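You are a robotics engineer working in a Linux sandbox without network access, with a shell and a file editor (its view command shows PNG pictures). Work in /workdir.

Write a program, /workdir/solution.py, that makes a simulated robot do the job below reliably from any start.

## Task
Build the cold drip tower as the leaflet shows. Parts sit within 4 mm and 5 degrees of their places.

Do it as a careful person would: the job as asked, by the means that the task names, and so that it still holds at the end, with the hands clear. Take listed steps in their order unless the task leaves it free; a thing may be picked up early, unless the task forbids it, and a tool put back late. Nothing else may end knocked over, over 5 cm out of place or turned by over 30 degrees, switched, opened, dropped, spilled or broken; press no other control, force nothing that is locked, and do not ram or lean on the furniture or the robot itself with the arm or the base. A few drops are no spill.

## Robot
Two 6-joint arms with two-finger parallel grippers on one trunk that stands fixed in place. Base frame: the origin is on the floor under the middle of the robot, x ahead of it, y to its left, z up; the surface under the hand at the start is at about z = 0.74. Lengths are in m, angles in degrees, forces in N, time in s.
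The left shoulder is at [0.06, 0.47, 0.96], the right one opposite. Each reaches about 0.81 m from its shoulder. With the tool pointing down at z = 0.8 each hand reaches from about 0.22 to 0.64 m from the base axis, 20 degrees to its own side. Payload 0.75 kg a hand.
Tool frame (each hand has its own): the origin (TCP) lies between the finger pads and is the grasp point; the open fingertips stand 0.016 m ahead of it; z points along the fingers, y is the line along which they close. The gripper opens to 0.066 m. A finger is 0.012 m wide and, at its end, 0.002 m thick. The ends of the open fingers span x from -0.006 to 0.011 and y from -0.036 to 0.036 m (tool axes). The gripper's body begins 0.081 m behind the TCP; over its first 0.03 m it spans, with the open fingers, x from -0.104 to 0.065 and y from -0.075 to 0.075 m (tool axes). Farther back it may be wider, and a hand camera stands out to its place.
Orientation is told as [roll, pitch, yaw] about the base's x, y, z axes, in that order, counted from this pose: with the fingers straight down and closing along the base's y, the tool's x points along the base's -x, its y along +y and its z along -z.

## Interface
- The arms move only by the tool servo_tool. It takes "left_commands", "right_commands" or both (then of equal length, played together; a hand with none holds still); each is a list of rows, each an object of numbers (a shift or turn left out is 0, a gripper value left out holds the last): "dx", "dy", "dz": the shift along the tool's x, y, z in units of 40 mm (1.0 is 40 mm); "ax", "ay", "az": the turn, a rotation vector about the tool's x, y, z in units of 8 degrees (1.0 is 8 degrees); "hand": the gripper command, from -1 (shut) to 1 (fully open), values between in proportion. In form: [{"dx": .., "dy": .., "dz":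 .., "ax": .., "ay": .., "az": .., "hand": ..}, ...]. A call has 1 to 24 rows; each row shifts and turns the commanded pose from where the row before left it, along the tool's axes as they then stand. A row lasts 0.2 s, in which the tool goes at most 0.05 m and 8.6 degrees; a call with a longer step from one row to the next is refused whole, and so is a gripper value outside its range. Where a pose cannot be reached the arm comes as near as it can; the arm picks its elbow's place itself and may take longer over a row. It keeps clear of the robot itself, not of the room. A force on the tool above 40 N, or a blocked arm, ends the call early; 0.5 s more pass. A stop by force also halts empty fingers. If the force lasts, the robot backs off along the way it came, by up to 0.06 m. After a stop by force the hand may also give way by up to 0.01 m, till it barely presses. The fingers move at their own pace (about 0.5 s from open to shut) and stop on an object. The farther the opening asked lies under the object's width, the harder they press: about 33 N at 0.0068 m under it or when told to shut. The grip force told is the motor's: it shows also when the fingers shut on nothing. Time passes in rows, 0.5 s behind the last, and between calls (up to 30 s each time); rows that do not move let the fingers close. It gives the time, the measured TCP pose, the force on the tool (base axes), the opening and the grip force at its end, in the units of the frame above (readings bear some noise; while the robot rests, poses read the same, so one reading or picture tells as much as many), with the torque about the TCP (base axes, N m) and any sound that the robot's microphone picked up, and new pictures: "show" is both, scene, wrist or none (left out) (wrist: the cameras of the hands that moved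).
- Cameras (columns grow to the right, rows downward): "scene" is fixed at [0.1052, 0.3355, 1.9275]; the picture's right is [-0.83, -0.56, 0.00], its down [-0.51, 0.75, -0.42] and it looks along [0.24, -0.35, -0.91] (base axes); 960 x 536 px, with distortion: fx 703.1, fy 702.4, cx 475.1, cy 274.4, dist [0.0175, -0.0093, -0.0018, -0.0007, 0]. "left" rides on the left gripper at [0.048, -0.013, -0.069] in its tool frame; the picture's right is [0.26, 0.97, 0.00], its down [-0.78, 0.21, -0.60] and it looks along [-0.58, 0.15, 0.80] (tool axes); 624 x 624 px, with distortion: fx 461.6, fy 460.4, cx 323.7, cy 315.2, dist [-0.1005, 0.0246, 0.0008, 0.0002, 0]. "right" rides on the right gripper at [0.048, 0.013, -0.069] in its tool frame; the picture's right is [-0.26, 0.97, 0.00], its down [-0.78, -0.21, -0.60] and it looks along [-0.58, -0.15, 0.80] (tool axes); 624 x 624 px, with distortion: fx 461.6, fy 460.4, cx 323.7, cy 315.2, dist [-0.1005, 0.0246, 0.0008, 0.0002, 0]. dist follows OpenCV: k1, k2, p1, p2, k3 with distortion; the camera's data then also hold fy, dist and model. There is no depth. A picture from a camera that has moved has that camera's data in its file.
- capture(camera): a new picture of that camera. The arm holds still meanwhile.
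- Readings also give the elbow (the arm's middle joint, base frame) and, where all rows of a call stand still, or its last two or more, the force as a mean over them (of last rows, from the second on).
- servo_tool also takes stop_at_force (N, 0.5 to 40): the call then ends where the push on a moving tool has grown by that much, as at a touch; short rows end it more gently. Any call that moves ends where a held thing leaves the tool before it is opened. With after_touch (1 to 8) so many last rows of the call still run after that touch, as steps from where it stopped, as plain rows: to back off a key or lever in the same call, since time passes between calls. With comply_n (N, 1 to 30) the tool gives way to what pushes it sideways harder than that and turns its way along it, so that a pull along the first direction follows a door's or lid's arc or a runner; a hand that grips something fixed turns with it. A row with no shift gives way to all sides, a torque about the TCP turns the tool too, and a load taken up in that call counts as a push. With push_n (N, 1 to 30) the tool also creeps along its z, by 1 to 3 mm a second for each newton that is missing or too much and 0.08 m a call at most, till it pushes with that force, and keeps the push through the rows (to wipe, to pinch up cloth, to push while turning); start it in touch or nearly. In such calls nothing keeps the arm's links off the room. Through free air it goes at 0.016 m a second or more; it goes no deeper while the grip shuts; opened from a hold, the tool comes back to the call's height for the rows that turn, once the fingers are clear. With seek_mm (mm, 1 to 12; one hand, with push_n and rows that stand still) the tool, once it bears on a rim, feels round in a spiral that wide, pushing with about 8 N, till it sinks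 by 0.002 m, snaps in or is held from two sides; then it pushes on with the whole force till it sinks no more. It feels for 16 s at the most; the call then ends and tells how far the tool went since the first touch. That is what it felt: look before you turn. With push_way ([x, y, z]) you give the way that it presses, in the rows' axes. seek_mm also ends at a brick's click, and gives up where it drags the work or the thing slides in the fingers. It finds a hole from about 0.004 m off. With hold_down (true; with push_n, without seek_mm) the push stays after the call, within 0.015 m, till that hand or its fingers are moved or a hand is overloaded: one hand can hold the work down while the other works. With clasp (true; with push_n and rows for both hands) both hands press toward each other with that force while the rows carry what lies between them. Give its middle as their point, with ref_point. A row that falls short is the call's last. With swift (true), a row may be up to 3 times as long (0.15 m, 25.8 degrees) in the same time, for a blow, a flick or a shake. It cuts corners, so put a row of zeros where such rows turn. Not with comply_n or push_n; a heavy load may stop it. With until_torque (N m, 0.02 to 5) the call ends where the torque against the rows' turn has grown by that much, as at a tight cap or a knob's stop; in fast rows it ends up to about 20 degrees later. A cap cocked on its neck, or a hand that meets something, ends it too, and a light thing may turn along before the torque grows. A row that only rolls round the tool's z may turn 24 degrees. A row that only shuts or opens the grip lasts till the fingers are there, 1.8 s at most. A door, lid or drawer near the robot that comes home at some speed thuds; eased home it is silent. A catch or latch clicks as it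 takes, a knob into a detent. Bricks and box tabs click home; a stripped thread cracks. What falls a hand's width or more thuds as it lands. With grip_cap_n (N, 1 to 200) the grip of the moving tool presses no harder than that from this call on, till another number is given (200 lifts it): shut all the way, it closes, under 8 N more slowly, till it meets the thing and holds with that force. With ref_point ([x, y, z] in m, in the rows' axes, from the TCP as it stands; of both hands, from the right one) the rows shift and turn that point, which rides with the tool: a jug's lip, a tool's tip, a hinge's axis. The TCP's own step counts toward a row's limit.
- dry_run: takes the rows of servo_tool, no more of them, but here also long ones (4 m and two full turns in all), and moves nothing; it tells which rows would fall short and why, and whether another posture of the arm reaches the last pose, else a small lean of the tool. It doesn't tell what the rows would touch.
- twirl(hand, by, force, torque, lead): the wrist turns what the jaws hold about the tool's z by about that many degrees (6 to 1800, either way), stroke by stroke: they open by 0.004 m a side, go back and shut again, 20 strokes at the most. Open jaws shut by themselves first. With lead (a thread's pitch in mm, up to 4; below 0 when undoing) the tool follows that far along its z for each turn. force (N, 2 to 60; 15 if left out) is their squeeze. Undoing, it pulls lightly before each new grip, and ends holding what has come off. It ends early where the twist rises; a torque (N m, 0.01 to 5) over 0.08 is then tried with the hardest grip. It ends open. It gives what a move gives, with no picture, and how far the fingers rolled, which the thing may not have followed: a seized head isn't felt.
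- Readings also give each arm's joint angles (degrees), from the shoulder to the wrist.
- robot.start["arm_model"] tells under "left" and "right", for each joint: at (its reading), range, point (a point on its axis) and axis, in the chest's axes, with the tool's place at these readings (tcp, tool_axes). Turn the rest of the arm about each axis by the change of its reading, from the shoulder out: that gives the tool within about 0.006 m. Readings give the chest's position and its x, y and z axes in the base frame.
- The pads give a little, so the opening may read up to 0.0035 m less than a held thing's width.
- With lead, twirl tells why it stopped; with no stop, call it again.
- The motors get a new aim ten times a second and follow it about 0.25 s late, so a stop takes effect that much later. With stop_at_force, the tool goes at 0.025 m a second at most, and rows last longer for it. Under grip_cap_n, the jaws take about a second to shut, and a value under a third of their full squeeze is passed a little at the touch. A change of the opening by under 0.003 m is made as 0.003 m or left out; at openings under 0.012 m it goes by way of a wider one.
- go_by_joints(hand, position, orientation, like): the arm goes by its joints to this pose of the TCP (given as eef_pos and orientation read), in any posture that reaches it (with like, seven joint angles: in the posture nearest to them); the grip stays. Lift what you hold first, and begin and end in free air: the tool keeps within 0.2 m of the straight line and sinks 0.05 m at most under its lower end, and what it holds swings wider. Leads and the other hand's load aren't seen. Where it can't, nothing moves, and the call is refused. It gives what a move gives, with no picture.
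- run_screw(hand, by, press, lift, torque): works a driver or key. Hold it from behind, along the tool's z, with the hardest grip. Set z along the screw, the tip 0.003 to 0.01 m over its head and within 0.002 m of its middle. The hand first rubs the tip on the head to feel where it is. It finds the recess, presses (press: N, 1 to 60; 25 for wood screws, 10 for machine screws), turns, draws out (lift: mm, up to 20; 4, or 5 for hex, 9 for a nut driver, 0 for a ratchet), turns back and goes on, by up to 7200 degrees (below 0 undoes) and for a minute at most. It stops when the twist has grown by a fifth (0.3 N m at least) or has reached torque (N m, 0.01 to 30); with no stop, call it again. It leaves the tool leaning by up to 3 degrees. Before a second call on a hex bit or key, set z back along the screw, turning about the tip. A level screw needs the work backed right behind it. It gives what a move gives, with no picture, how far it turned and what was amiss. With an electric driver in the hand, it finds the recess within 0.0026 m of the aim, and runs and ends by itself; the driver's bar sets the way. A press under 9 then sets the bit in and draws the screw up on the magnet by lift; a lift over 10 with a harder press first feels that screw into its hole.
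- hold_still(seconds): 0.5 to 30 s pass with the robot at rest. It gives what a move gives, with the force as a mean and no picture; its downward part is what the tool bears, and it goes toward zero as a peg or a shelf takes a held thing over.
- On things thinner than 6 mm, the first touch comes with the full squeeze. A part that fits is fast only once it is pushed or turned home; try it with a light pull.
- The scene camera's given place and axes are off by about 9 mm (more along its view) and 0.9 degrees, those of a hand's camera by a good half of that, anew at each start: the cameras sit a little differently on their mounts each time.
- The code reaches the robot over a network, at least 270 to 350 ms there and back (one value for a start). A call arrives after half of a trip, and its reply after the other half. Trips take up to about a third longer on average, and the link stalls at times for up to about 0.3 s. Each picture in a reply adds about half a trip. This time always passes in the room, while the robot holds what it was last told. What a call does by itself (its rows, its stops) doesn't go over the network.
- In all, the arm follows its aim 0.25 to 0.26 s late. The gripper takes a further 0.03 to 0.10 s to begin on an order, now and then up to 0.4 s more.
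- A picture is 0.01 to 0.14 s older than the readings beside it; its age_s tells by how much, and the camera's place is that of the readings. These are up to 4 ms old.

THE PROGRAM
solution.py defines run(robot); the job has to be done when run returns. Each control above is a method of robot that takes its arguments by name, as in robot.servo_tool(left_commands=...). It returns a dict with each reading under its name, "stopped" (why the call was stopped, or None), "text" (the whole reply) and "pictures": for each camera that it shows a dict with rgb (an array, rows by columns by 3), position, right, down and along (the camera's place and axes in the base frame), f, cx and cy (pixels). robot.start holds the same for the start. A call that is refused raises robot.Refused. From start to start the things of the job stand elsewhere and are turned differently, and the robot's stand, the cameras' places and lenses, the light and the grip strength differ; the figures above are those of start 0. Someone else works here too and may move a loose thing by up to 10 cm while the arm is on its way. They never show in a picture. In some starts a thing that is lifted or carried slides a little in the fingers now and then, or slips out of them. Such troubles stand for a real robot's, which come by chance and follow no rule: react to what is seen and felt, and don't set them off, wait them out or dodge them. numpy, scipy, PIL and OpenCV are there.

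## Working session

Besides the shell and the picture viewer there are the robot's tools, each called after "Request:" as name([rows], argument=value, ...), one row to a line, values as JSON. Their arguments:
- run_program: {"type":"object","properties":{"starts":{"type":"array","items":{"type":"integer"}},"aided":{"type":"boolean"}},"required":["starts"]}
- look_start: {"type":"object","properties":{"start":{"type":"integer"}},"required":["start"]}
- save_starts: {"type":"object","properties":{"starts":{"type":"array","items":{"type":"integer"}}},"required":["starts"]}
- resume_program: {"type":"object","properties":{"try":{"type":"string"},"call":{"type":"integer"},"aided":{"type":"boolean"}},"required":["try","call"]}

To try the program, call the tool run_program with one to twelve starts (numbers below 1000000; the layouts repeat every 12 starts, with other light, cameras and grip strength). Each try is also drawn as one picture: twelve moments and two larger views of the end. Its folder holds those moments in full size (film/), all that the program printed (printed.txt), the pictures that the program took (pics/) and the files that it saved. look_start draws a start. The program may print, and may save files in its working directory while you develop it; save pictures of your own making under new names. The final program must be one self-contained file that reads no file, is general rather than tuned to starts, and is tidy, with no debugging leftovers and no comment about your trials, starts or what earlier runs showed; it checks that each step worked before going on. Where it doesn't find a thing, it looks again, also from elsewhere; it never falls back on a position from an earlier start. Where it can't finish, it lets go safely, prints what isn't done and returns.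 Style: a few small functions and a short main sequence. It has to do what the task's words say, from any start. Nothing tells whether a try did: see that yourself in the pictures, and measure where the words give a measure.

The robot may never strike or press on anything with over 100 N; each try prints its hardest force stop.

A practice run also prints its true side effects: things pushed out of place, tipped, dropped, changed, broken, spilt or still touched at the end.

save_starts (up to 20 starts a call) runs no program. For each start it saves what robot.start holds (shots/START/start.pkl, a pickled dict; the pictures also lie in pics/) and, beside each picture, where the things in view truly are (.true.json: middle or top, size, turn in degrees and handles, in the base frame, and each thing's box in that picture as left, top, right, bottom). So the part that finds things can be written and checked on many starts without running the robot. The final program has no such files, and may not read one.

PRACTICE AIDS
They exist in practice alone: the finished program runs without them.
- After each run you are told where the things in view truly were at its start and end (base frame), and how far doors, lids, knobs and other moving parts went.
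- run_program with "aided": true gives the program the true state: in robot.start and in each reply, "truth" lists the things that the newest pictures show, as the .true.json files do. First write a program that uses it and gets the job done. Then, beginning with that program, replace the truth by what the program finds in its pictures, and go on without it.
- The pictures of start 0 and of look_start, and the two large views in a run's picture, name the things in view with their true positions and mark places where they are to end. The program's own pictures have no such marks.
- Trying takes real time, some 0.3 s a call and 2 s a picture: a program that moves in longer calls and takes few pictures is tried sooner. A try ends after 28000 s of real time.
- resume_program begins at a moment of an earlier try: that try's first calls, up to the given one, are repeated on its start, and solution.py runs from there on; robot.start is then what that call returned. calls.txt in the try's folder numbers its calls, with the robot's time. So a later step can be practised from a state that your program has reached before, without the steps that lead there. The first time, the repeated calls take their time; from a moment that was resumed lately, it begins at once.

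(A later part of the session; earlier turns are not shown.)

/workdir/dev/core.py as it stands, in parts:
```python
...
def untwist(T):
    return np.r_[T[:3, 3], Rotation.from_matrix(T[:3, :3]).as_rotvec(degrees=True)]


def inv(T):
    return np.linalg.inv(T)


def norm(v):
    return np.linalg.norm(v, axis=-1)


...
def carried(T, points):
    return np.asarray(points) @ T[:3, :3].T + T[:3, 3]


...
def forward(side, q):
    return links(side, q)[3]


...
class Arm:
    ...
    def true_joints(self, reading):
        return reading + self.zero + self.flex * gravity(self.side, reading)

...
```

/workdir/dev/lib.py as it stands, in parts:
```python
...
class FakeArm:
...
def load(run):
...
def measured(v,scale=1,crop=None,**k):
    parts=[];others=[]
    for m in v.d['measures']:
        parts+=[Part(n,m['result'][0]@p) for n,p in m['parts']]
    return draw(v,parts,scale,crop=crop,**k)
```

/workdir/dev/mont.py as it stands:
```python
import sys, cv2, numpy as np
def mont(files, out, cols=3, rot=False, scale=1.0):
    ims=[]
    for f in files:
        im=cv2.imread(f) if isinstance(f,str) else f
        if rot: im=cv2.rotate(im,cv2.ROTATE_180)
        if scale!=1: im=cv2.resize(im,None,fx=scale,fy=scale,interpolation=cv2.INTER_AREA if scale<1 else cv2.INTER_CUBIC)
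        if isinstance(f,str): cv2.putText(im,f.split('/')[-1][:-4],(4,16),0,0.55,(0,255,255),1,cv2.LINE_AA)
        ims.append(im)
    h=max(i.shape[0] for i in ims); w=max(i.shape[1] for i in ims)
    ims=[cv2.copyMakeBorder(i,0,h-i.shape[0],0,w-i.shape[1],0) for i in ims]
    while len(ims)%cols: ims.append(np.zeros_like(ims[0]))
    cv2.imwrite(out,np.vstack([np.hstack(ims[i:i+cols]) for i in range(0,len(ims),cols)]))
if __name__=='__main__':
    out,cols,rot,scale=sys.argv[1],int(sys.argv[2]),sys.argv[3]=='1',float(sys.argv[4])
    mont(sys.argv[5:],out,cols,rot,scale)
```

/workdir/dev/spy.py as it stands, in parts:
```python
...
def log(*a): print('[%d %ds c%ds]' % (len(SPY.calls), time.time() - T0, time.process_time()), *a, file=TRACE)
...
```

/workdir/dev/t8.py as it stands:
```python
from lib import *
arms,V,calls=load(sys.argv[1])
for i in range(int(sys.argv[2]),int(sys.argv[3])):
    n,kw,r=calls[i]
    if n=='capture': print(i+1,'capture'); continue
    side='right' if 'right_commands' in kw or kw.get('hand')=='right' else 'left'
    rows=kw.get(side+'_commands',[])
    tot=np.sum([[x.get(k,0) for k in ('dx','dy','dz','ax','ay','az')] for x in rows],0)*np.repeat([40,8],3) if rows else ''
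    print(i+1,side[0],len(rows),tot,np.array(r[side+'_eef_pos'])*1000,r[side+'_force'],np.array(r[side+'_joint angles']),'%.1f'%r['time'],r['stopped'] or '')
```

```bash
cd /workdir; grep -n -A14 "PLAN.*chamber" runs/011_start15/trace.txt | cut -c1-220; grep -n -A9 "PLAN.*chamber" runs/011_start18/trace.txt | cut -c1-220; cd dev; python3 t8.py 011_start15 188 204; python3 t8.py 011_start18 228 241; python3 t8.py 011_start18 270 284
```

```text
68:[189 1053s c112s] PLAN right tilt 30 chamber [ 311. -289.  740.] hd -60 -> chamber [494.  24. 862.] hd 47 final
69-[194 1078s c113s]   view 49 measure_part chamber [-3.1 -0.9  0.5 -0.3  0.2 -0. ] match 0.75 n 111
70-[196 1083s c113s]   view 50 measure_part chamber [ 0.1  0.1  0.  -0.1 -0.1  0. ] match 0.72 n 112
71-[198 1090s c113s]     grip 56.3 force 32.8
72-[201 1101s c114s]   view 51 measure_load chamber [ 0.6 -0.2 -0.3 -0.3  0.1  0.2] match 0.68 n 102
73-[202 1109s c114s] !! servo_tool stopped in row 5 (right hand): the held thing left the tool; the commanded pose is now the measured one ['stopped in row 5 (right hand): the held thing left the tool; the commanded pose
74-[202 1109s c114s] TROUBLE the chamber has slipped out of the right hand
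75-[202 1109s c114s] FREE HAND
76-[231 1224s c128s] FOUND missing ['chamber'] base [494.  24. 740.]; leaflet [635.  38. 740.]; pillar [591. 187. 752.]; pillar [534. 190. 752.]; pillar [594. 243. 752.]; filter [310.  44. 740.]; shelf [331. 414. 740.]; 
77-[231 1224s c129s] AT SEAT False
78-[257 1320s c135s] FOUND missing ['chamber'] base [494.  24. 740.]; leaflet [635.  38. 740.]; pillar [591. 187. 752.]; pillar [534. 190. 752.]; pillar [594. 243. 752.]; filter [310.  44. 740.]; shelf [331. 414. 740.]; 
79-[257 1321s c136s] AT SEAT False
80-[283 1429s c151s] FOUND missing ['chamber', 'flask'] base [494.  24. 740.]; leaflet [635.  38. 740.]; pillar [591. 187. 752.]; pillar [534. 190. 752.]; pillar [594. 243. 752.]; filter [310.  44. 740.]; shelf [331. 414
81-[283 1430s c152s] AT SEAT False
82-[283 1430s c152s] TROUBLE no chamber is to be seen
69:[229 1197s c128s] PLAN right tilt 10 chamber [ 389. -299.  740.] hd 30 -> chamber [424. -67. 862.] hd 53 final
70-[233 1218s c129s]   view 61 measure_part chamber [-0.9 -0.4  0.9  0.  -0.2  0. ] match 0.76 n 136
71-[235 1224s c130s]   view 62 measure_part chamber [ 0.1 -0.2 -0.2 -0.  -0.1 -0. ] match 0.79 n 135
72-[237 1230s c130s]     grip 56.7 force 30.4
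73-[239 1238s c130s] !! servo_tool stopped in row 4 (right hand): the held thing left the tool; the commanded pose is now the measured one ['stopped in row 4 (right hand): the held thing left the tool; the commanded pose
74-[239 1238s c130s] TROUBLE the chamber has slipped out of the right hand
75-[239 1238s c130s] FREE HAND
76-[268 1326s c137s] FOUND missing [] base [424. -67. 740.]; leaflet [639. -63. 740.]; pillar [569. 190. 752.]; shelf [355. 280. 740.]; pillar [562. 246. 752.]; pillar [514. 183. 752.]; flask [ 517. -230.  740.]; lid [ 6
77:[268 1327s c137s] PLAN right tilt 10 chamber [ 386. -297.  740.] hd 30 -> chamber [424. -67. 862.] hd 53 final
78-[272 1346s c138s]   view 75 measure_part chamber [-0.5 -0.4  1.  -0.  -0.2  0. ] match 0.74 n 137
79-[274 1350s c138s]     settled 2.9
80-[275 1352s c138s]   view 76 measure_part chamber [ 0.1  0.1 -0.2 -0.  -0.1  0. ] match 0.76 n 135
81-[278 1359s c138s]     grip 56.0 force 30.4
82-[281 1369s c139s]   view 77 measure_load chamber [ 1.4  0.   0.5  0.7  0.3 -0.1] match 0.74 n 121
83-[282 1376s c139s] !! servo_tool stopped in row 6 (right hand): the held thing left the tool; the commanded pose is now the measured one ['heard: thud', 'stopped in row 6 (right hand): the held thing left the tool; the
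84-[282 1376s c139s] TROUBLE the chamber has slipped out of the right hand
85-[282 1376s c139s] FREE HAND
86-[309 1485s c149s] FOUND missing ['chamber'] base [424. -67. 740.]; leaflet [639. -63. 740.]; pillar [569. 190. 752.]; shelf [355. 280. 740.]; pillar [562. 246. 752.]; pillar [514. 183. 752.]; flask [ 517. -230.  740.]
189 capture
190 l 21 [321.17 401.46 -93.36  -3.01  17.11 -52.88] [ 320.1  528.7 1071.3] [8.2, -0.1, 2.1] [ -9.3 -15.9   0.  104.9  -4.5  93.7  -3.9] 414.1 
191 l 0  [ 320.1  528.7 1071.1] [3.2, 1.4, 3.2] [ -9.4 -16.    0.  105.   -4.4  93.5  -4. ] 415.2 
192 r 24 [134.59 192.53  94.54  11.6  -19.78  46.79] [ 320.3 -291.9  908.8] [1.2, 0.2, 2.8] [ 50.    7.8   0.  115.7 -26.4  73.2 114.7] 421.1 
193 r 4 [50.83 -0.53  0.07 -5.09 -4.04  6.72] [ 294.5 -259.8  883.1] [1.2, -0.3, 2.8] [ 59.4  11.5   0.  118.  -30.5  69.8 133.4] 422.7 
194 capture
195 r 6 [ 2.12  0.15 36.72  0.44  0.38  0.17] [ 302.1 -270.7  850.3] [1.0, 1.4, 3.5] [ 57.3  14.9   0.  120.9 -32.7  63.3 135.6] 425.8 
196 capture
197 r 5 [ 1.52 -0.3  28.19  0.11  0.01 -0.23] [ 310.4 -282.9  825.5] [0.1, 1.9, 3.8] [ 55.   17.9   0.  122.8 -35.   58.4 136.8] 428.5 
198 r 1 [0 0 0 0 0 0] [ 310.4 -283.2  825.4] [0.5, 4.1, 8.0] [ 55.   17.9   0.  122.9 -35.1  58.4 137. ] 430.3 
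199 r 5 [ -8.21   6.61 -20.38  -1.26   0.56   0.49] [ 310.4 -282.8  838.2] [-0.4, -0.8, -6.6] [ 55.   16.    0.  122.4 -34.2  60.4 135.4] 432.2 
200 r 4 [-11.69  -0.02 -17.91   0.07  -0.06   0.13] [ 311.  -282.1  860.7] [-0.7, 0.5, -7.7] [ 54.9  12.8   0.  121.4 -33.   63.8 132.7] 433.8 
201 capture
202 r 7 [ -66.1   -22.52 -108.1    -1.     -8.28  -10.78] [ 303.3 -281.2  944. ] [1.5, 2.6, 1.8] [ 59.    4.2   0.  116.6 -34.5  79.6 122.1] 437.9 stopped in row 5 (right hand): the held thing left the tool; the commanded pose is now the measured one
203 r 24 [ -45.88 -114.37  -39.57   -5.65   24.91  -75.21] [ 292.4 -392.9 1045.8] [0.5, 1.3, -4.5] [ 27.9 -13.5   0.  109.2 -11.8  97.5   8.9] 443.7 
204 r 6 [ 25.98 -13.64 -17.91  -7.2   -0.91 -20.97] [ 278.1 -412.6 1070.8] [-1.0, 1.1, -4.1] [ 20.1 -17.9   0.  107.6  -6.2 101.8 -19.7] 445.8 
229 capture
230 l 23 [ 374.95  439.79 -174.07  -12.18   16.72  -75.32] [ 338.9  514.  1069.5] [7.5, 1.1, 3.0] [ -9.5 -15.6   0.  104.8   0.8  89.2  -3.9] 492.7 
231 l 0  [ 337.4  514.9 1069.6] [2.7, -1.4, -0.6] [ -9.8 -15.7   0.  104.9   0.8  89.4  -4.1] 493.8 
232 r 13 [-66.05 211.74 195.32  -2.62  -8.56 -39.87] [ 372.2 -314.2  883.6] [0.9, 0.8, 3.5] [ 25.7   3.6   0.  121.8   1.9  47.1  -1.3] 497.4 
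233 capture
234 r 6 [-0.91 -2.79 35.83  0.19 -0.26  0.77] [ 379.2 -311.6  847.2] [1.4, -0.3, 3.7] [ 25.8   9.2   0.  123.    1.7  40.   -1.1] 500.4 
235 capture
236 r 5 [-2.93 -0.21 27.22  0.02 -0.34 -0.15] [ 384.5 -309.6  820.3] [0.4, -1.4, 2.9] [ 25.8  13.7   0.  123.2   1.6  35.   -1.1] 503.2 
237 r 1 [0 0 0 0 0 0] [ 384.1 -309.6  819.4] [0.1, -0.9, 6.1] [ 25.7  13.9   0.  123.2   2.   35.   -1.3] 505.3 
238 r 5 [ -9.64  -0.49 -21.69  -0.04  -1.62   0.34] [ 383.5 -310.3  833. ] [0.8, -1.0, -6.9] [ 25.7  11.8   0.  122.8   1.7  37.6  -1.1] 507.2 
239 r 4 [ -3.17   0.89 -20.8   -0.1    0.    -0.01] [ 384.1 -309.7  855.7] [0.9, 0.7, -0.2] [ 25.7   8.8   0.  121.5   1.7  41.7  -0.8] 509.4 stopped in row 4 (right hand): the held thing left the tool; the commanded pose is now the measured one
240 r 1 [-1.79  0.68  0.57 -0.17 -0.51 -0.3 ] [ 385.2 -308.9  855.8] [-0.9, 0.4, 1.1] [ 25.7   8.8   0.  121.5   1.8  41.3  -0.8] 510.4 
241 r 14 [  97.98  -46.46 -222.46    0.89   19.37   41.26] [ 288.6 -364.9 1077.3] [0.3, 0.6, -4.9] [ 19.  -13.    0.  101.9   7.4 102.7  34.1] 514.4 
271 r 13 [-65.02 211.58 196.32  -1.6   -8.29 -39.76] [ 369.2 -309.9  880. ] [0.4, -0.5, 3.4] [ 26.7   4.3   0.  121.7   1.8  47.2  -0.4] 577.2 
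272 capture
273 r 6 [-1.76 -5.15 34.2   0.23 -0.53  0.9 ] [ 375.3 -307.7  844.6] [0.6, 0.8, 2.6] [ 26.5   9.7   0.  122.8   1.9  40.7  -0.4] 580.3 
274 r 1 [-3.24 -0.26 -7.02  0.03 -1.19 -0.31] [ 376.  -308.9  845.9] [6.3, 4.2, -3.0] [ 26.3   9.2   0.  123.3   1.9  39.8  -0.7] 581.3 
275 capture
276 r 5 [-1.95  1.44 32.55  0.13  0.51  0.31] [ 379.5 -307.5  818.2] [-4.8, -3.4, 2.8] [ 26.3  13.9   0.  123.3   1.9  35.6  -0.2] 584.2 
277 r 1 [-3.9   0.88 -7.29 -0.04 -1.22 -0.71] [ 381.2 -307.6  820.6] [3.8, 0.3, -5.0] [ 26.4  13.6   0.  123.3   1.4  35.5  -0.3] 585.3 
278 r 1 [0 0 0 0 0 0] [ 380.8 -306.   821.4] [0.9, 1.1, 0.0] [ 26.5  13.5   0.  123.3   1.9  35.4  -0.8] 587.1 
279 r 5 [ -3.66   0.72 -15.52  -0.28  -0.01   0.39] [ 380.2 -306.1  832.7] [-0.5, -1.3, -6.7] [ 26.5  12.    0.  122.5   1.9  38.3  -0.8] 589.0 
280 r 4 [ -2.91   0.82 -20.86  -0.02   0.     0.  ] [ 379.7 -305.8  855. ] [0.0, -0.8, -6.8] [ 26.5   8.9   0.  121.5   1.9  42.3  -0.3] 590.6 
281 capture
282 r 6 [   7.93  -14.38 -115.52   -0.56    1.78   -1.13] [ 367.4 -329.2  968.5] [-1.0, -1.2, 0.2] [ 23.1  -4.8   0.  113.6   2.7  65.5  -4.6] 594.5 stopped in row 6 (right hand): the held thing left the tool; the commanded pose is now the measured one
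283 r 9 [ 107.35  -21.87 -108.9     0.92   18.44   17.11] [ 275.4 -385.9 1077.9] [0.6, 0.4, -4.1] [ 19.1 -15.5   0.  104.2   2.6 104.7   8.7] 597.2 
284 r 1 [0 0 0 0 0 0] [ 275.1 -385.9 1078.9] [0.3, 0.9, -4.4] [ 19.1 -15.6   0.  104.1   2.7 104.8   9.3] 598.7 
```

```bash
cd /workdir; grep -h -A8 "PLAN.*chamber" runs/01[01]*/trace.txt | grep -E "PLAN|grip|measure_load" | cut -c1-200
```

```text
[175 465s c71s] PLAN right tilt 20 chamber [211. -39. 740.] hd 180 -> chamber [406. -66. 862.] hd 56 final
[183 502s c72s]     grip 56.7 force 27.6
[186 510s c72s]   view 44 measure_load chamber [ 0.3 -0.1 -0.1 -0.5  0.   0.2] match 0.47 n 105
[190 527s c73s]   view 45 measure_load chamber [ 0.   0.   0.  -0.1  0.2  0. ] match 0.71 n 104
[228 545s c71s] PLAN right tilt 10 chamber [ 289. -387.  740.] hd 15 -> chamber [ 451. -111.  862.] hd 43 final
[236 562s c72s]     grip 56.9 force 33.1
[239 569s c72s]   view 50 measure_load chamber [ 0.4 -0.1 -0.3  0.2  0.1 -0. ] match 0.75 n 121
[242 582s c73s]   view 51 measure_load chamber [ 0.  0.  0. -0. -0.  0.] match 0.61 n 121
[202 475s c70s] PLAN right tilt 10 chamber [ 318. -125.  740.] hd 60 -> chamber [ 474. -182.  862.] hd 33 final
[208 490s c70s]     grip 57.2 force 31.5
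[211 498s c70s]   view 49 measure_load chamber [ 0.6 -0.  -0.5 -0.  -0.1 -0. ] match 0.75 n 120
[215 510s c71s]   view 50 measure_load chamber [-0.   0.   0.1  0.1 -0.1 -0. ] match 0.64 n 120
[174 384s c72s] PLAN right tilt 10 chamber [ 389. -299.  740.] hd 30 -> chamber [425. -67. 862.] hd 53 final
[183 409s c73s]     grip 56.6 force 31.5
[186 465s c73s]   view 44 measure_load chamber [ 0.3  0.1  0.5  0.1 -0.2 -0. ] match 0.76 n 119
[189 482s c74s]   view 45 measure_load chamber [ 0.  0.  0.  0. -0. -0.] match 0.62 n 119
[207 1102s c125s] PLAN right tilt 20 chamber [ 682. -411.  740.] hd -0 -> chamber [ 542. -124.  862.] hd 34 final
[219 1131s c126s]     grip 56.7 force 32.0
[222 1142s c126s]   view 56 measure_load chamber [ 0.3  0.3 -0.3  0.4 -0.  -0.1] match 0.70 n 107
[226 1161s c127s]   view 57 measure_load chamber [-0.   0.   0.1 -0.   0.   0. ] match 0.66 n 107
[238 1196s c128s]   view 58 measure_load chamber [ 0.   0.  -0.1  0.1  0.6 -0. ] match 0.64 n 101
[185 1057s c126s] PLAN right tilt 20 chamber [210. -39. 740.] hd -180 -> chamber [404. -66. 862.] hd 56 final
[198 1100s c128s]     grip 57.0 force 31.5
[201 1110s c128s]   view 50 measure_load chamber [ 0.1 -0.3  0.2 -0.2 -1.   0.1] match 0.53 n 109
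[206 1136s c129s]   view 51 measure_load chamber [ 0.4  0.1 -0.9 -0.2  1.1  0.1] match 0.71 n 108
[211 1154s c130s]   view 52 measure_load chamber [ 0.1  0.  -0.2 -0.   0.2  0. ] match 0.73 n 100
[260 1294s c143s] PLAN right tilt 10 chamber [ 319. -126.  740.] hd 60 -> chamber [ 475. -183.  862.] hd 33 final
[269 1323s c144s]     grip 57.2 force 29.9
[272 1335s c144s]   view 71 measure_load chamber [ 0.6  0.1  0.2  0.1  0.1 -0. ] match 0.72 n 115
[276 1355s c145s]   view 72 measure_load chamber [ 0.  0. -0. -0.  0.  0.] match 0.60 n 115
[280 1370s c146s]   view 73 measure_load chamber [ 0.1  0.  -0.3 -0.1  0.4  0. ] match 0.74 n 106
[189 1053s c112s] PLAN right tilt 30 chamber [ 311. -289.  740.] hd -60 -> chamber [494.  24. 862.] hd 47 final
[198 1090s c113s]     grip 56.3 force 32.8
[201 1101s c114s]   view 51 measure_load chamber [ 0.6 -0.2 -0.3 -0.3  0.1  0.2] match 0.68 n 102
[311 1435s c147s] PLAN right tilt 30 chamber [ 302. -199.  740.] hd 90 -> chamber [520. -27. 862.] hd 50 final
[319 1470s c149s]     grip 55.9 force 33.2
[322 1480s c149s]   view 83 measure_load chamber [ 0.3  0.  -0.6 -0.1 -0.3  0.1] match 0.79 n 105
[326 1502s c150s]   view 84 measure_load chamber [ 5.2  0.1  8.4  0.1 -3.7 -0.1] match 0.70 n 105
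[336 1532s c151s]   view 85 measure_load chamber [ 0.   0.1 -0.1 -0.   0.1  0. ] match 0.70 n 102
[207 1068s c135s] PLAN right tilt 10 chamber [ 358. -429.  740.] hd 15 -> chamber [ 491. -120.  862.] hd 43 final
[215 1092s c136s]     grip 57.0 force 31.5
[218 1099s c136s]   view 56 measure_load chamber [-0.1 -0.1 -0.3  0.2 -0.1 -0. ] match 0.74 n 123
[222 1117s c137s]   view 57 measure_load chamber [ 0.   0.   0.1  0.  -0.1 -0. ] match 0.64 n 123
[229 1140s c138s]   view 58 measure_load chamber [ 0.1  0.1 -0.4 -0.1  0.6  0. ] match 0.74 n 107
[229 1197s c128s] PLAN right tilt 10 chamber [ 389. -299.  740.] hd 30 -> chamber [424. -67. 862.] hd 53 final
[237 1230s c130s]     grip 56.7 force 30.4
[268 1327s c137s] PLAN right tilt 10 chamber [ 386. -297.  740.] hd 30 -> chamber [424. -67. 862.] hd 53 final
[278 1359s c138s]     grip 56.0 force 30.4
[281 1369s c139s]   view 77 measure_load chamber [ 1.4  0.   0.5  0.7  0.3 -0.1] match 0.74 n 121
[185 1109s c120s] PLAN right tilt 30 chamber [ 279. -156.  740.] hd 105 -> chamber [461.  20. 862.] hd 57 final
[195 1148s c122s]     grip 56.9 force 32.6
[198 1159s c122s]   view 50 measure_load chamber [ 0.9  0.2 -0.3 -0.1 -0.1  0.1] match 0.76 n 96
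[202 1180s c123s]   view 51 measure_load chamber [ 0.1 -0.1  0.   0.3  0.2 -0.2] match 0.73 n 96
[214 1216s c124s]   view 52 measure_load chamber [ 0.2  0.2 -0.7 -0.4  0.5  0.3] match 0.66 n 96
[217 1080s c112s] PLAN right tilt 30 chamber [ 307. -313.  740.] hd 135 -> chamber [505.  26. 862.] hd 46 final
[227 1123s c113s]     grip 56.0 force 26.7
[230 1134s c113s]   view 51 measure_load chamber [ 1.1  0.5 -0.4  0.   1.9 -0. ] match 0.55 n 102
[235 1165s c114s]   view 52 measure_load chamber [-0.3 -0.3  0.  -0.1 -1.6  0. ] match 0.61 n 100
[247 1201s c115s]   view 53 measure_load chamber [ 0.2  0.1 -0.4  0.1  0.3 -0. ] match 0.57 n 97
```

```bash
cd /workdir/dev; cat > t12.py <<'E'
from lib import *
ims=[]
for run,ids in (('011_start15',[51]),('011_start18',[77]),('011_start16',[83,84]),('011_start19',[50,51])):
    arms,V,calls=load(run)
    ims+=[measured(V[i]) for i in ids]
mont(ims,'/workdir/v/a.png',3)
E
python3 t12.py
```

```text
(no output)
```

View /workdir/v/a.png

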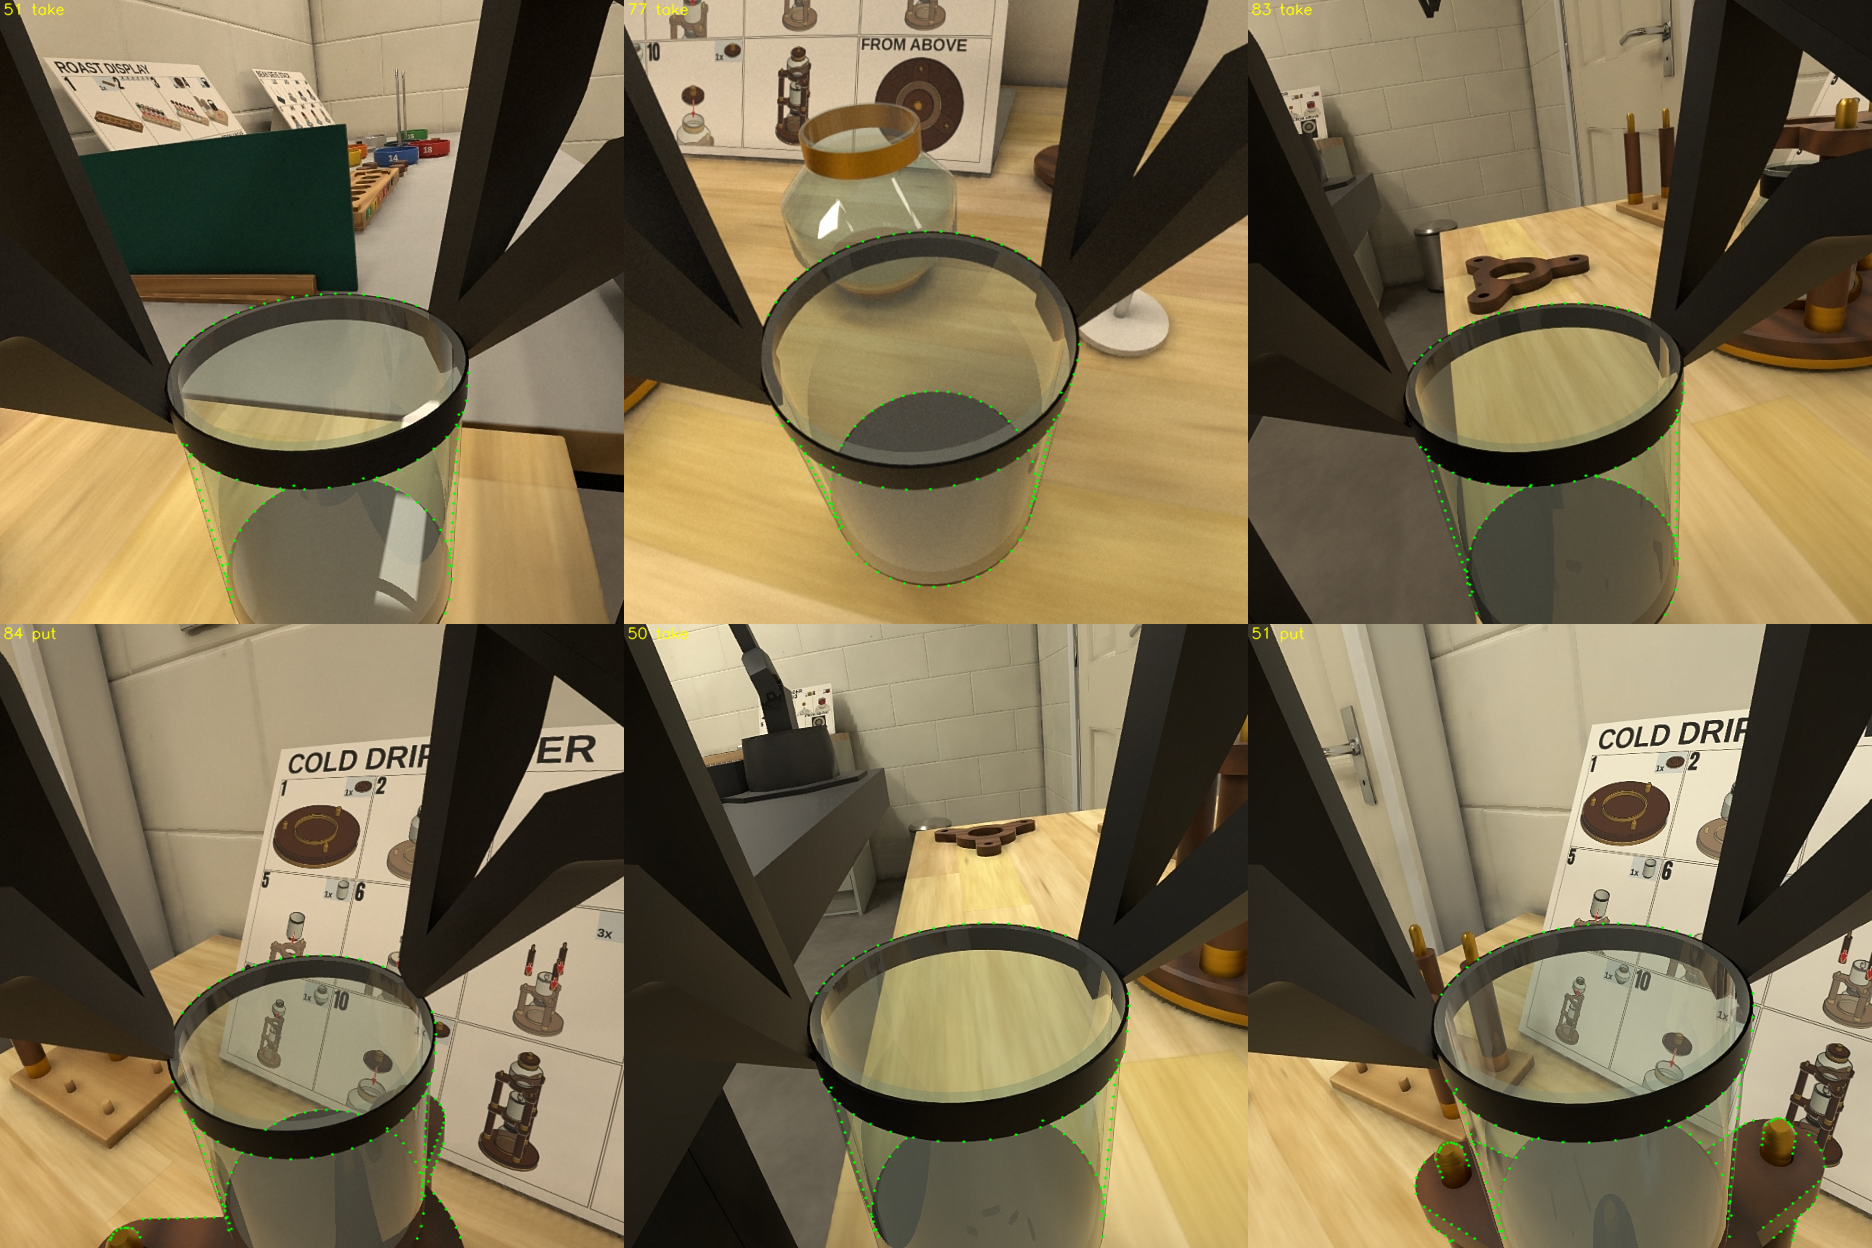

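```bash
cd /workdir/dev; cat > slides.py <<'E'
from lib import *
import os
for run in sorted(os.path.basename(os.path.dirname(p)) for pre in sys.argv[1:] for p in glob.glob(f'/workdir/runs/{pre}*/log.pkl')):
    V,calls=pickle.load(open(f'/workdir/runs/{run}/log.pkl','rb'))[:2]
    last=None; n=0
    for i,d in enumerate(V):
        ms=[m for m in d.get('measures',[]) if m['who']=='measure_load']
        if not ms:
            last=None; continue
        m=max(ms,key=lambda m:m['result'][1])
        arm=FakeArm(d['side'],d['cal']); hand=forward(d['side'],arm.true_joints(d['reading']))
        pose=m['result'][0]@m['parts'][0][1]; rel=inv(hand)@pose
        before=inv(hand)@ms[0]['parts'][0][1]
        pads=np.array([3,0,8.]); p_in=carried(inv(before),pads); move=hand[:3,:3]@(carried(rel,p_in)-pads)
        rot=untwist(rel@inv(before))[3:]
        if d['tag']=='take': n+=1
        if norm(move)>2.5 or norm(rot)>4: print(run,'view',i,d['tag'],m['parts'][0][0],'world move',move,'rot',rot,'match %.2f'%m['result'][1], 'open %.1f'%d['opening'])
    print(run,'takes',n)
    for k,(name,kw,r) in enumerate(calls):
        if r.get('stopped') and 'left the tool' in r['stopped']:
            side='right' if 'right_commands' in kw else 'left'
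            j=k
            while not any('hand' in row for row in calls[j][1].get(side+'_commands',[])): j-=1
            print('   LOST call',k+1,'rise %.0f'%(1000*(r[side+'_eef_pos'][2]-calls[j][2][side+'_eef_pos'][2])),'calls since grip',k-j,'time %.1f'%(r['time']-calls[j][2]['time']),r['stopped'][:20])
E
python3 slides.py 009 010 011
```

```text
009_start6 takes 7
009_start7 takes 7
010_start0 takes 3
010_start1 view 49 take filter world move [-1.28 -0.36  2.32] rot [ 0.31 -0.33 -0.06] match 0.70 open 12.5
010_start1 takes 9
010_start11 view 29 take pillar world move [-2.05 -1.83 -0.56] rot [-0.33  1.22  0.28] match 0.83 open 20.7
010_start11 takes 17
010_start2 takes 13
010_start6 view 36 lower pillar world move [-0.11  0.06 -3.6 ] rot [ 0.14 -0.66 -0.02] match 0.53 open 20.5
010_start6 takes 10
   LOST call 316 rise 15 calls since grip 2 time 2.9 stopped in row 1 (le
010_start7 takes 0
011_start12 view 108 put shelf world move [-1.06 -2.15 -0.77] rot [ 0.31  1.3  -0.8 ] match 0.63 open 28.9
011_start12 takes 17
011_start13 view 68 take pillar world move [  0.18   0.99 -12.33] rot [ 0.91 -0.2  -0.76] match 0.82 open 20.4
011_start13 view 80 take shelf world move [-0.78 -1.22  0.29] rot [-0.78  9.49 -0.03] match 0.81 open 28.9
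011_start13 view 81 put shelf world move [ 0.16 -0.34 -0.35] rot [-0.02  5.57  0.54] match 0.80 open 28.9
011_start13 view 87 put flask world move [-0.03 -0.12 -2.78] rot [-0.13 -0.06  0.05] match 0.70 open 52.5
011_start13 takes 13
011_start14 view 59 take pillar world move [ -0.9   -1.59 -12.84] rot [-0.67 -0.47  0.13] match 0.92 open 20.5
011_start14 view 78 put filter world move [-0.12  0.03 -4.82] rot [-0.23  0.03  0.04] match 0.71 open 12.3
011_start14 view 115 put shelf world move [ 0.06  0.28 -0.06] rot [0.09 4.43 0.16] match 0.79 open 28.9
011_start14 takes 16
   LOST call 55 rise 36 calls since grip 2 time 4.1 stopped in row 4 (ri
011_start15 takes 6
   LOST call 202 rise 119 calls since grip 4 time 7.6 stopped in row 5 (ri
011_start16 view 84 put chamber world move [-0.31 -0.21 -9.9 ] rot [ 0.14 -3.69 -0.07] match 0.70 open 55.6
011_start16 view 120 put pillar world move [ 0.61 -0.49 -0.75] rot [ 0.    8.53 -0.01] match 0.70 open 20.5
011_start16 view 121 lower pillar world move [-0.23  0.16 -0.46] rot [ 0.2   9.3  -0.13] match 0.76 open 20.5
011_start16 view 123 lower pillar world move [ 0.38 -0.2   0.15] rot [ 0.06 10.14 -0.06] match 0.92 open 20.5
011_start16 view 125 put pillar world move [ 0.01 -0.04 -0.08] rot [ 0.04  5.79 -0.06] match 0.87 open 20.5
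011_start16 view 126 lower pillar world move [ 0.16 -0.1  -0.03] rot [ 0.03  9.11 -0.05] match 0.92 open 20.5
011_start16 view 128 lower pillar world move [-1.52  0.95 -0.47] rot [ 0.19  5.56 -0.41] match 0.84 open 20.5
011_start16 view 130 lower pillar world move [-0.27  0.17 -0.12] rot [-0.02  7.75  0.06] match 0.89 open 20.5
011_start16 view 132 lower pillar world move [ 0.47 -0.38  0.31] rot [-0.01  9.52  0.05] match 0.92 open 20.5
011_start16 view 163 lower pillar world move [ 0.07 -0.33 -0.53] rot [ 0.3   8.17 -0.12] match 0.63 open 20.5
011_start16 view 225 put pillar world move [0.03 0.01 4.13] rot [ 0.12  6.72 -0.12] match 0.95 open 21.1
011_start16 view 226 put pillar world move [-0.05  0.03  0.07] rot [ -0.2  -27.98   0.17] match 0.06 open 20.0
011_start16 view 227 put pillar world move [ 0.1  -0.21  0.18] rot [  0.15 -26.46  -0.13] match 0.08 open 20.0
011_start16 view 228 put pillar world move [-0.89  0.59  1.17] rot [  0.61 -32.56  -0.45] match 0.08 open 20.0
011_start16 view 229 put pillar world move [ 0.73 -0.93  0.55] rot [ 0.14 31.01 -0.39] match 0.14 open 20.0
011_start16 takes 14
011_start17 takes 16
011_start18 view 44 take pillar world move [ -0.43  -0.08 -10.41] rot [ 0.85 -0.16 -0.52] match 0.92 open 20.6
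011_start18 takes 6
   LOST call 239 rise 36 calls since grip 2 time 4.1 stopped in row 4 (ri
   LOST call 282 rise 147 calls since grip 4 time 7.4 stopped in row 6 (ri
011_start19 view 57 put filter world move [-0.47 -0.51 -6.28] rot [ 0.19  0.17 -0.08] match 0.58 open 12.2
011_start19 takes 13
011_start20 takes 13
```

```bash
cd /workdir; sed -n '/^\[311 /,/^\[690 /p' runs/011_start16/trace.txt | cut -c1-170 | grep -v "settled" | head -130
```

```text
[311 1433s c146s]   view 80 measure_part shelf [-0.3 -0.3  0.7  0.1 -0.   0.1] match 0.66 n 173
[311 1435s c147s] PLAN right tilt 30 chamber [ 302. -199.  740.] hd 90 -> chamber [520. -27. 862.] hd 50 final
[315 1457s c148s]   view 81 measure_part chamber [-2.3 -0.5  0.1 -0.  -0.2 -0. ] match 0.74 n 114
[317 1464s c149s]   view 82 measure_part chamber [ 0.2 -0.1 -0.1  0.  -0.1  0. ] match 0.77 n 112
[319 1470s c149s]     grip 55.9 force 33.2
[322 1480s c149s]   view 83 measure_load chamber [ 0.3  0.  -0.6 -0.1 -0.3  0.1] match 0.79 n 105
[326 1502s c150s]   view 84 measure_load chamber [ 5.2  0.1  8.4  0.1 -3.7 -0.1] match 0.70 n 105
[326 1502s c150s]   view 84 measure_tower shelf [-0.5 -1.5  0.4  0.   0.   0.2] match 0.79 n 57
[336 1532s c151s]   view 85 measure_load chamber [ 0.   0.1 -0.1 -0.   0.1  0. ] match 0.70 n 102
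[336 1532s c151s]   view 85 measure_tower shelf [0.4 0.  0.4 0.  0.1 0. ] match 0.69 n 122
[336 1532s c151s]   lowered True [ 0.7 -0.4  1.3 -0.   0.1  0.1] F [16.0, 13.6, 1.5]
[340 1547s c151s]   view 86 measure_part chamber [ 0.6 -0.4  1.   0.2 -0.2 -0. ] match 0.74 n 114
[340 1548s c152s] PLAN right tilt 30 filter [ 527. -373.  740.] hd 45 -> filter [520. -29. 880.] hd 50 final
[344 1564s c153s]   view 87 measure_part filter [-0.6  0.6  0.4  0.  -0.  -0. ] match 0.70 n 83
[346 1570s c153s]   view 88 measure_part filter [-0.2  0.2  0.3  0.  -0.   0. ] match 0.68 n 89
[352 1582s c153s]     grip 12.4 force 32.8
[355 1592s c154s]   view 89 measure_load filter [ 0.4  0.  -0.8 -0.5  0.2  0.3] match 0.68 n 77
[359 1614s c154s]   view 90 measure_load filter [ 0.2  0.  -0.1  0.  -0.1 -0. ] match 0.58 n 77
[359 1615s c155s]   view 90 measure_tower chamber [-0.   0.   0.1  0.   0.   0. ] match 0.71 n 19
[366 1649s c155s]   view 91 measure_load filter [ 1.   0.1 -0.1  0.2 -1.1 -0.1] match 0.64 n 48
[366 1649s c156s]   view 91 measure_tower chamber [ 0.3  0.1  0.3 -0.   0.2  0. ] match 0.67 n 203
[366 1649s c156s]   lowered True [ 2.2 -0.4  2.  -0.2 -1.5 -0.1] F [2.6, 3.2, 5.7]
[370 1665s c156s]   view 92 measure_part filter [ 2.7 -0.6  1.1  0.  -0.6 -0. ] match 0.66 n 61
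[370 1670s c159s] PLAN left tilt 46 pillar [618. 300. 752.] hd 45 -> pillar [584. -22. 874.] hd -40 final
[375 1697s c160s]   view 93 measure_part pillar [-0.9 -1.3 -0.1 -0.2 -0.  -0. ] match 1.00 n 80
[377 1703s c160s]   view 94 measure_part pillar [ 0.1  0.3  0.  -0.   0.  -0. ] match 0.97 n 82
[379 1710s c160s]     grip 20.5 force 33.0
[382 1721s c160s]   view 95 measure_load pillar [ 0.1 -0.1  0.3  0.3  1.  -0.4] match 0.93 n 68
[386 1746s c162s]   view 96 measure_load pillar [ 0.2 -0.   0.  -0.2 -0.9  0.2] match 0.98 n 65
[386 1746s c162s]   view 96 measure_tower filter [-0.  0.  0.  0.  0. -0.] match 0.00 n 0
[391 1768s c162s]   view 97 measure_load pillar [-0.1  0.1  0.2 -0.1 -0.7  0.1] match 0.92 n 65
[391 1768s c163s]   view 97 measure_tower filter [ 1.6  0.5  0.8 -0.   0.   0. ] match 0.84 n 19
[391 1768s c163s]   lowered True [ 2.7  0.4  1.3  0.1 -1.3  0. ] F [19.2, -17.7, 2.0]
[395 1784s c163s]   view 98 measure_part pillar [ 0.   0.9  0.9  0.2 -1.  -0. ] match 0.97 n 79
[395 1787s c165s] PLAN left tilt 20 pillar [558. 351. 752.] hd -15 -> pillar [485.  24. 874.] hd -40 final
[400 1807s c166s]   view 99 measure_part pillar [ 0.2  0.3  0.1 -0.2  0.2  0. ] match 0.81 n 112
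[402 1814s c166s]   view 100 measure_part pillar [ 0.2  0.1  0.  -0.   0.2  0. ] match 0.90 n 112
[404 1819s c166s]     grip 20.5 force 32.9
[407 1830s c167s]   view 101 measure_load pillar [ 1.4 -0.2 -0.1  0.4  0.3 -0.2] match 0.84 n 92
[411 1851s c168s]   view 102 measure_load pillar [ 0.9 -0.  -0.5 -0.  -0.7  0. ] match 0.65 n 93
[411 1851s c168s]   view 102 measure_tower pillar [-2.3  0.6  0.7 -0.1  0.2 -0.2] match 0.60 n 355
[415 1869s c169s]   view 103 measure_load pillar [ 0.1 -0.1 -0.1  0.  -0.1 -0. ] match 0.56 n 85
[415 1870s c169s]   view 103 measure_tower pillar [ 0.1  0.2  0.9 -0.1  0.1  0. ] match 0.67 n 369
[415 1870s c169s]   lowered True [ 0.4 -0.2  1.5 -0.1 -0.5 -0.1] F [15.9, -17.0, 2.9]
[419 1887s c170s]   view 104 measure_part pillar [ 5.6  0.2 -0.5  0.2 -1.4 -0. ] match 0.75 n 102
[419 1887s c170s] TROUBLE the pillar does not sit right
[419 1887s c170s] FREE HAND
[445 1986s c184s] FOUND missing [] base [519. -27. 740.]; leaflet [672.   5. 740.]; shelf [341. 156. 740.]; flask [ 528. -203.  740.]; pillar [613. 355. 752.]; lid [ 642.
[445 1988s c185s] PLAN left tilt 20 pillar [613. 355. 752.] hd -15 -> pillar [482.  25. 874.] hd -40 final
[450 2013s c186s]   view 116 measure_part pillar [ 0.   0.1  1.2 -0.2 -0.   0. ] match 0.92 n 112
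[452 2018s c187s]   view 117 measure_part pillar [-0.2  0.1 -0.2 -0.  -0.1 -0. ] match 0.92 n 112
[454 2023s c187s]     grip 20.5 force 33.2
[457 2029s c187s]   view 118 measure_load pillar [ 0.4 -0.2 -0.1  0.8 -0.1 -0.3] match 0.95 n 93
[461 2045s c188s]   view 119 measure_load pillar [-0.7  0.1  0.6 -1.6  2.6  0.6] match 0.67 n 92
[461 2046s c189s]   view 119 measure_tower pillar [ 0.6 -4.   2.  -0.   0.2  0.7] match 0.45 n 360
[471 2091s c189s]   lowered False [ 0.5  0.7 11.8  0.1 -0.4 -0.2] F [-2.3, 3.9, 0.7]
[473 2101s c189s]   view 120 measure_load pillar [-0.4  0.   1.   0.   8.5 -0. ] match 0.70 n 88
[473 2101s c190s]   view 120 measure_tower pillar [ 0.1 -0.4  1.4 -0.2  0.3  2.2] match 0.43 n 320
[485 2150s c190s]   view 121 measure_load pillar [ 0.5 -0.   0.3  0.2  9.3 -0.1] match 0.76 n 72
[485 2150s c191s]   view 121 measure_tower pillar [ 0.1 -3.4  1.6 -0.1  0.1  0.1] match 0.50 n 310
[485 2150s c191s]   lowered False [-14.4  -0.3   3.1  -0.3   9.2  -0. ] F [-6.9, 8.8, 3.7]
[487 2165s c191s]   view 122 measure_load pillar [-0.8  0.   0.5  0.1  1.4 -0.1] match 0.78 n 72
[487 2165s c192s]   view 122 measure_tower pillar [-0.4  3.2  0.9 -0.1  0.1 -0.1] match 0.44 n 248
[497 2207s c192s]   view 123 measure_load pillar [-0.4  0.1  0.2  0.1 10.1 -0.1] match 0.92 n 65
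[497 2207s c193s]   view 123 measure_tower pillar [ 2.2 -3.3  1.9 -0.   0.1 -1.2] match 0.52 n 237
[497 2207s c193s]   lowered False [-13.9   0.7   3.8  -0.2   9.9   0.2] F [1.1, -0.7, 6.0]
[499 2222s c193s]   view 124 measure_load pillar [ 0.2  0.  -0.2  0.   0.3 -0. ] match 0.90 n 66
[499 2223s c193s]   view 124 measure_tower pillar [ 0.3  2.8 -0.4  0.   0.  -1. ] match 0.40 n 166
[503 2248s c193s]   lowered False [ 2.3  0.6  5.1  0.  -0.7  0.1] F [-0.6, 0.0, 4.1]
[505 2260s c194s]   view 125 measure_load pillar [ 0.  -0.   0.1  0.   5.8 -0.1] match 0.87 n 61
[505 2261s c194s]   view 125 measure_tower pillar [ 0.2 -1.3  1.2 -0.   0.   0. ] match 0.30 n 105
[512 2298s c195s]   view 126 measure_load pillar [-0.1  0.   0.2  0.   9.1 -0. ] match 0.92 n 58
[512 2299s c195s]   view 126 measure_tower pillar [ 0.3 -2.1  2.6 -0.   0.1 -0.3] match 0.42 n 119
[512 2299s c195s]   lowered False [-11.8  -1.9   4.2  -0.2   8.5  -0.4] F [-0.9, -0.9, 5.1]
[514 2315s c196s]   view 127 measure_load pillar [-0.6 -0.   0.7  0.  -0.4 -0.1] match 0.94 n 58
[514 2316s c196s]   view 127 measure_tower pillar [ 1.1  0.8  0.4 -0.   0.   0. ] match 0.48 n 53
[523 2360s c197s]   view 128 measure_load pillar [ 1.1 -0.2 -1.5  0.2  5.6 -0.4] match 0.84 n 56
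[523 2361s c197s]   view 128 measure_tower pillar [ 3.1  1.4  1.6 -0.   0.  -0. ] match 0.55 n 66
[523 2361s c197s]   lowered False [-9.4 -2.   2.7 -0.7  5.1  0. ] F [-0.9, 0.4, 4.4]
[525 2377s c198s]   view 129 measure_load pillar [ 0.3 -0.1 -0.3  0.   0.3 -0.1] match 0.96 n 56
[525 2377s c198s]   view 129 measure_tower pillar [-0.3  0.6 -0.1 -0.  -0.   0. ] match 0.41 n 38
[537 2428s c199s]   view 130 measure_load pillar [ 0.2 -0.  -0.3 -0.   7.8  0.1] match 0.89 n 54
[537 2429s c200s]   view 130 measure_tower pillar [-0.1  0.8  1.7  0.   0.  -0. ] match 0.55 n 73
[537 2429s c200s]   lowered False [-11.5  -0.4   3.1  -0.3   7.4   0.1] F [-0.4, -0.8, 5.2]
[539 2444s c200s]   view 131 measure_load pillar [ 0.  -0.  -0.  -0.   0.1  0. ] match 0.91 n 54
[539 2444s c201s]   view 131 measure_tower pillar [ 0.3 -0.1  0.3 -0.  -0.  -0. ] match 0.59 n 22
[543 2469s c201s]   view 132 measure_load pillar [-0.4 -0.   0.5 -0.   9.5  0.1] match 0.92 n 52
[543 2469s c202s]   view 132 measure_tower pillar [-1.1  0.2  1.7  0.   0.  -0. ] match 0.59 n 53
[543 2469s c202s]   lowered False [-12.   -0.2   3.8  -0.2   8.9   0.1] F [-0.4, -0.5, 4.4]
[544 2482s c202s] TROUBLE the pillar does not go in
[544 2482s c202s] FREE HAND
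[549 2528s c203s]   view 133 measure_load pillar [ 0.3  0.1  0.2  0.  -1.5 -0.1] match 0.65 n 53
[552 2539s c204s]   view 134 measure_load pillar [ 0.1  0.  -0.   0.  -0.  -0.1] match 0.64 n 53
[552 2539s c204s]   lowered True [-0.7  1.9  0.5  0.2 -0.2  0.2] F [-8.3, 1.4, 5.2]
[556 2551s c205s]   view 135 measure_part pillar [ 0.1  2.  -0.3  0.1  0.2 -0. ] match 0.80 n 66
[583 2660s c224s] FOUND missing ['pillar'] base [520. -28. 740.]; leaflet [672.   5. 740.]; shelf [341. 156. 740.]; flask [ 528. -203.  740.]; lid [ 642. -327.  740.]; pi
[583 2662s c226s] AT SEAT False
[609 2775s c236s] FOUND missing [] base [520. -28. 740.]; leaflet [672.   5. 740.]; shelf [341. 156. 740.]; flask [ 528. -203.  740.]; lid [ 642. -327.  740.]; pillar [45
[609 2777s c238s] PLAN left tilt 20 pillar [458. 230. 740.] hd -30 -> pillar [476.  18. 874.] hd -46 final
[612 2800s c239s]   view 159 measure_part pillar [-0.2 -2.3  1.4 -0.2  0.  -0. ] match 0.94 n 112
[614 2805s c239s]   view 160 measure_part pillar [ 0.1 -0.  -0.3  0.  -0.1 -0. ] match 0.94 n 112
[616 2810s c239s]     grip 20.5 force 32.4
[619 2819s c240s]   view 161 measure_load pillar [ 0.7 -0.2 -0.2 -0.2 -0.2  0. ] match 0.98 n 93
[622 2835s c241s]   view 162 measure_load pillar [-1.6  0.2  0.9 -0.8  2.6  0.3] match 0.78 n 92
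[622 2836s c241s]   view 162 measure_tower pillar [-2.9 -5.7  1.2  0.   0.  -2.9] match 0.33 n 394
[634 2889s c242s]   view 163 measure_load pillar [-0.1 -0.2  0.6  0.3  8.2 -0.1] match 0.63 n 87
[634 2889s c243s]   view 163 measure_tower pillar [ 2.8  1.2 -0.  -0.   0.  -1.7] match 0.28 n 419
[634 2889s c243s] TROUBLE the tower is not where it was
[634 2889s c243s] FREE HAND
[638 2913s c244s]   view 164 measure_load pillar [ 1.3 -0.  -0.9  0.4  2.6 -0.3] match 0.93 n 85
[641 2923s c244s]   view 165 measure_load pillar [ 0.4 -0.  -0.2 -0.  -0.5  0. ] match 0.88 n 86
[641 2923s c244s]   lowered True [ 0.7  1.3  0.5  0.  -0.6  0.3] F [0.5, 0.8, 5.6]
[645 2932s c245s]   view 166 measure_part pillar [-0.3  1.4  1.2  0.  -0.2  0. ] match 0.97 n 99
[672 3039s c260s] FOUND missing [] base [519. -34. 740.]; leaflet [672.   5. 740.]; shelf [341. 156. 740.]; flask [ 528. -203.  740.]; lid [ 642. -327.  740.]; pillar [29
[672 3042s c263s] PLAN right tilt 30 pillar [296.  11. 740.] hd 45 -> pillar [477.  14. 874.] hd 56 final
[676 3069s c264s]   view 179 measure_part pillar [-3.8 -1.5  1.4  0.2 -0.1 -0. ] match 0.95 n 97
[678 3076s c264s]   view 180 measure_part pillar [ 0.   0.1  0.2 -0.  -0.1 -0. ] match 0.93 n 104
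[680 3082s c264s]     grip 20.5 force 33.1
[683 3092s c265s]   view 181 measure_load pillar [ 0.9  0.3 -0.5  0.3 -0.2 -0.2] match 0.97 n 87
[687 3115s c266s]   view 182 measure_load pillar [-0.5 -0.1  0.7 -0.2  0.5  0.1] match 0.74 n 86
[687 3115s c266s]   view 182 measure_tower pillar [-1.2 -2.3 -0.3  0.1 -0.  -2.1] match 0.26 n 171
[687 3115s c266s] TROUBLE the tower is not where it was
[687 3115s c266s] FREE HAND
[692 3151s c269s]   view 183 measure_load pillar [ 0.7  0.1 -0.7  0.1 -0.5 -0. ] match 1.00 n 87
[695 3162s c269s]   view 184 measure_load pillar [ 0.1  0.   0.   0.  -0.1 -0. ] match 0.94 n 87
[695 3162s c269s]   lowered True [-0.5  0.7 -0.6 -0.3 -0.1  0.4] F [-4.5, -1.4, 5.2]
[699 3175s c270s]   view 185 measure_part pillar [-0.9  1.   0.3  0.1 -0.1 -0. ] match 0.94 n 98
[726 3284s c282s] FOUND missing ['pillar'] base [520. -28. 740.]; leaflet [672.   5. 740.]; shelf [341. 156. 740.]; flask [ 528. -203.  740.]; lid [ 642. -327.  740.]; pi
[726 3285s c283s] AT SEAT False
[752 3386s c298s] FOUND missing ['pillar'] base [520. -28. 740.]; leaflet [672.   5. 740.]; shelf [341. 156. 740.]; flask [ 528. -203.  740.]; lid [ 642. -327.  740.]; pi
```

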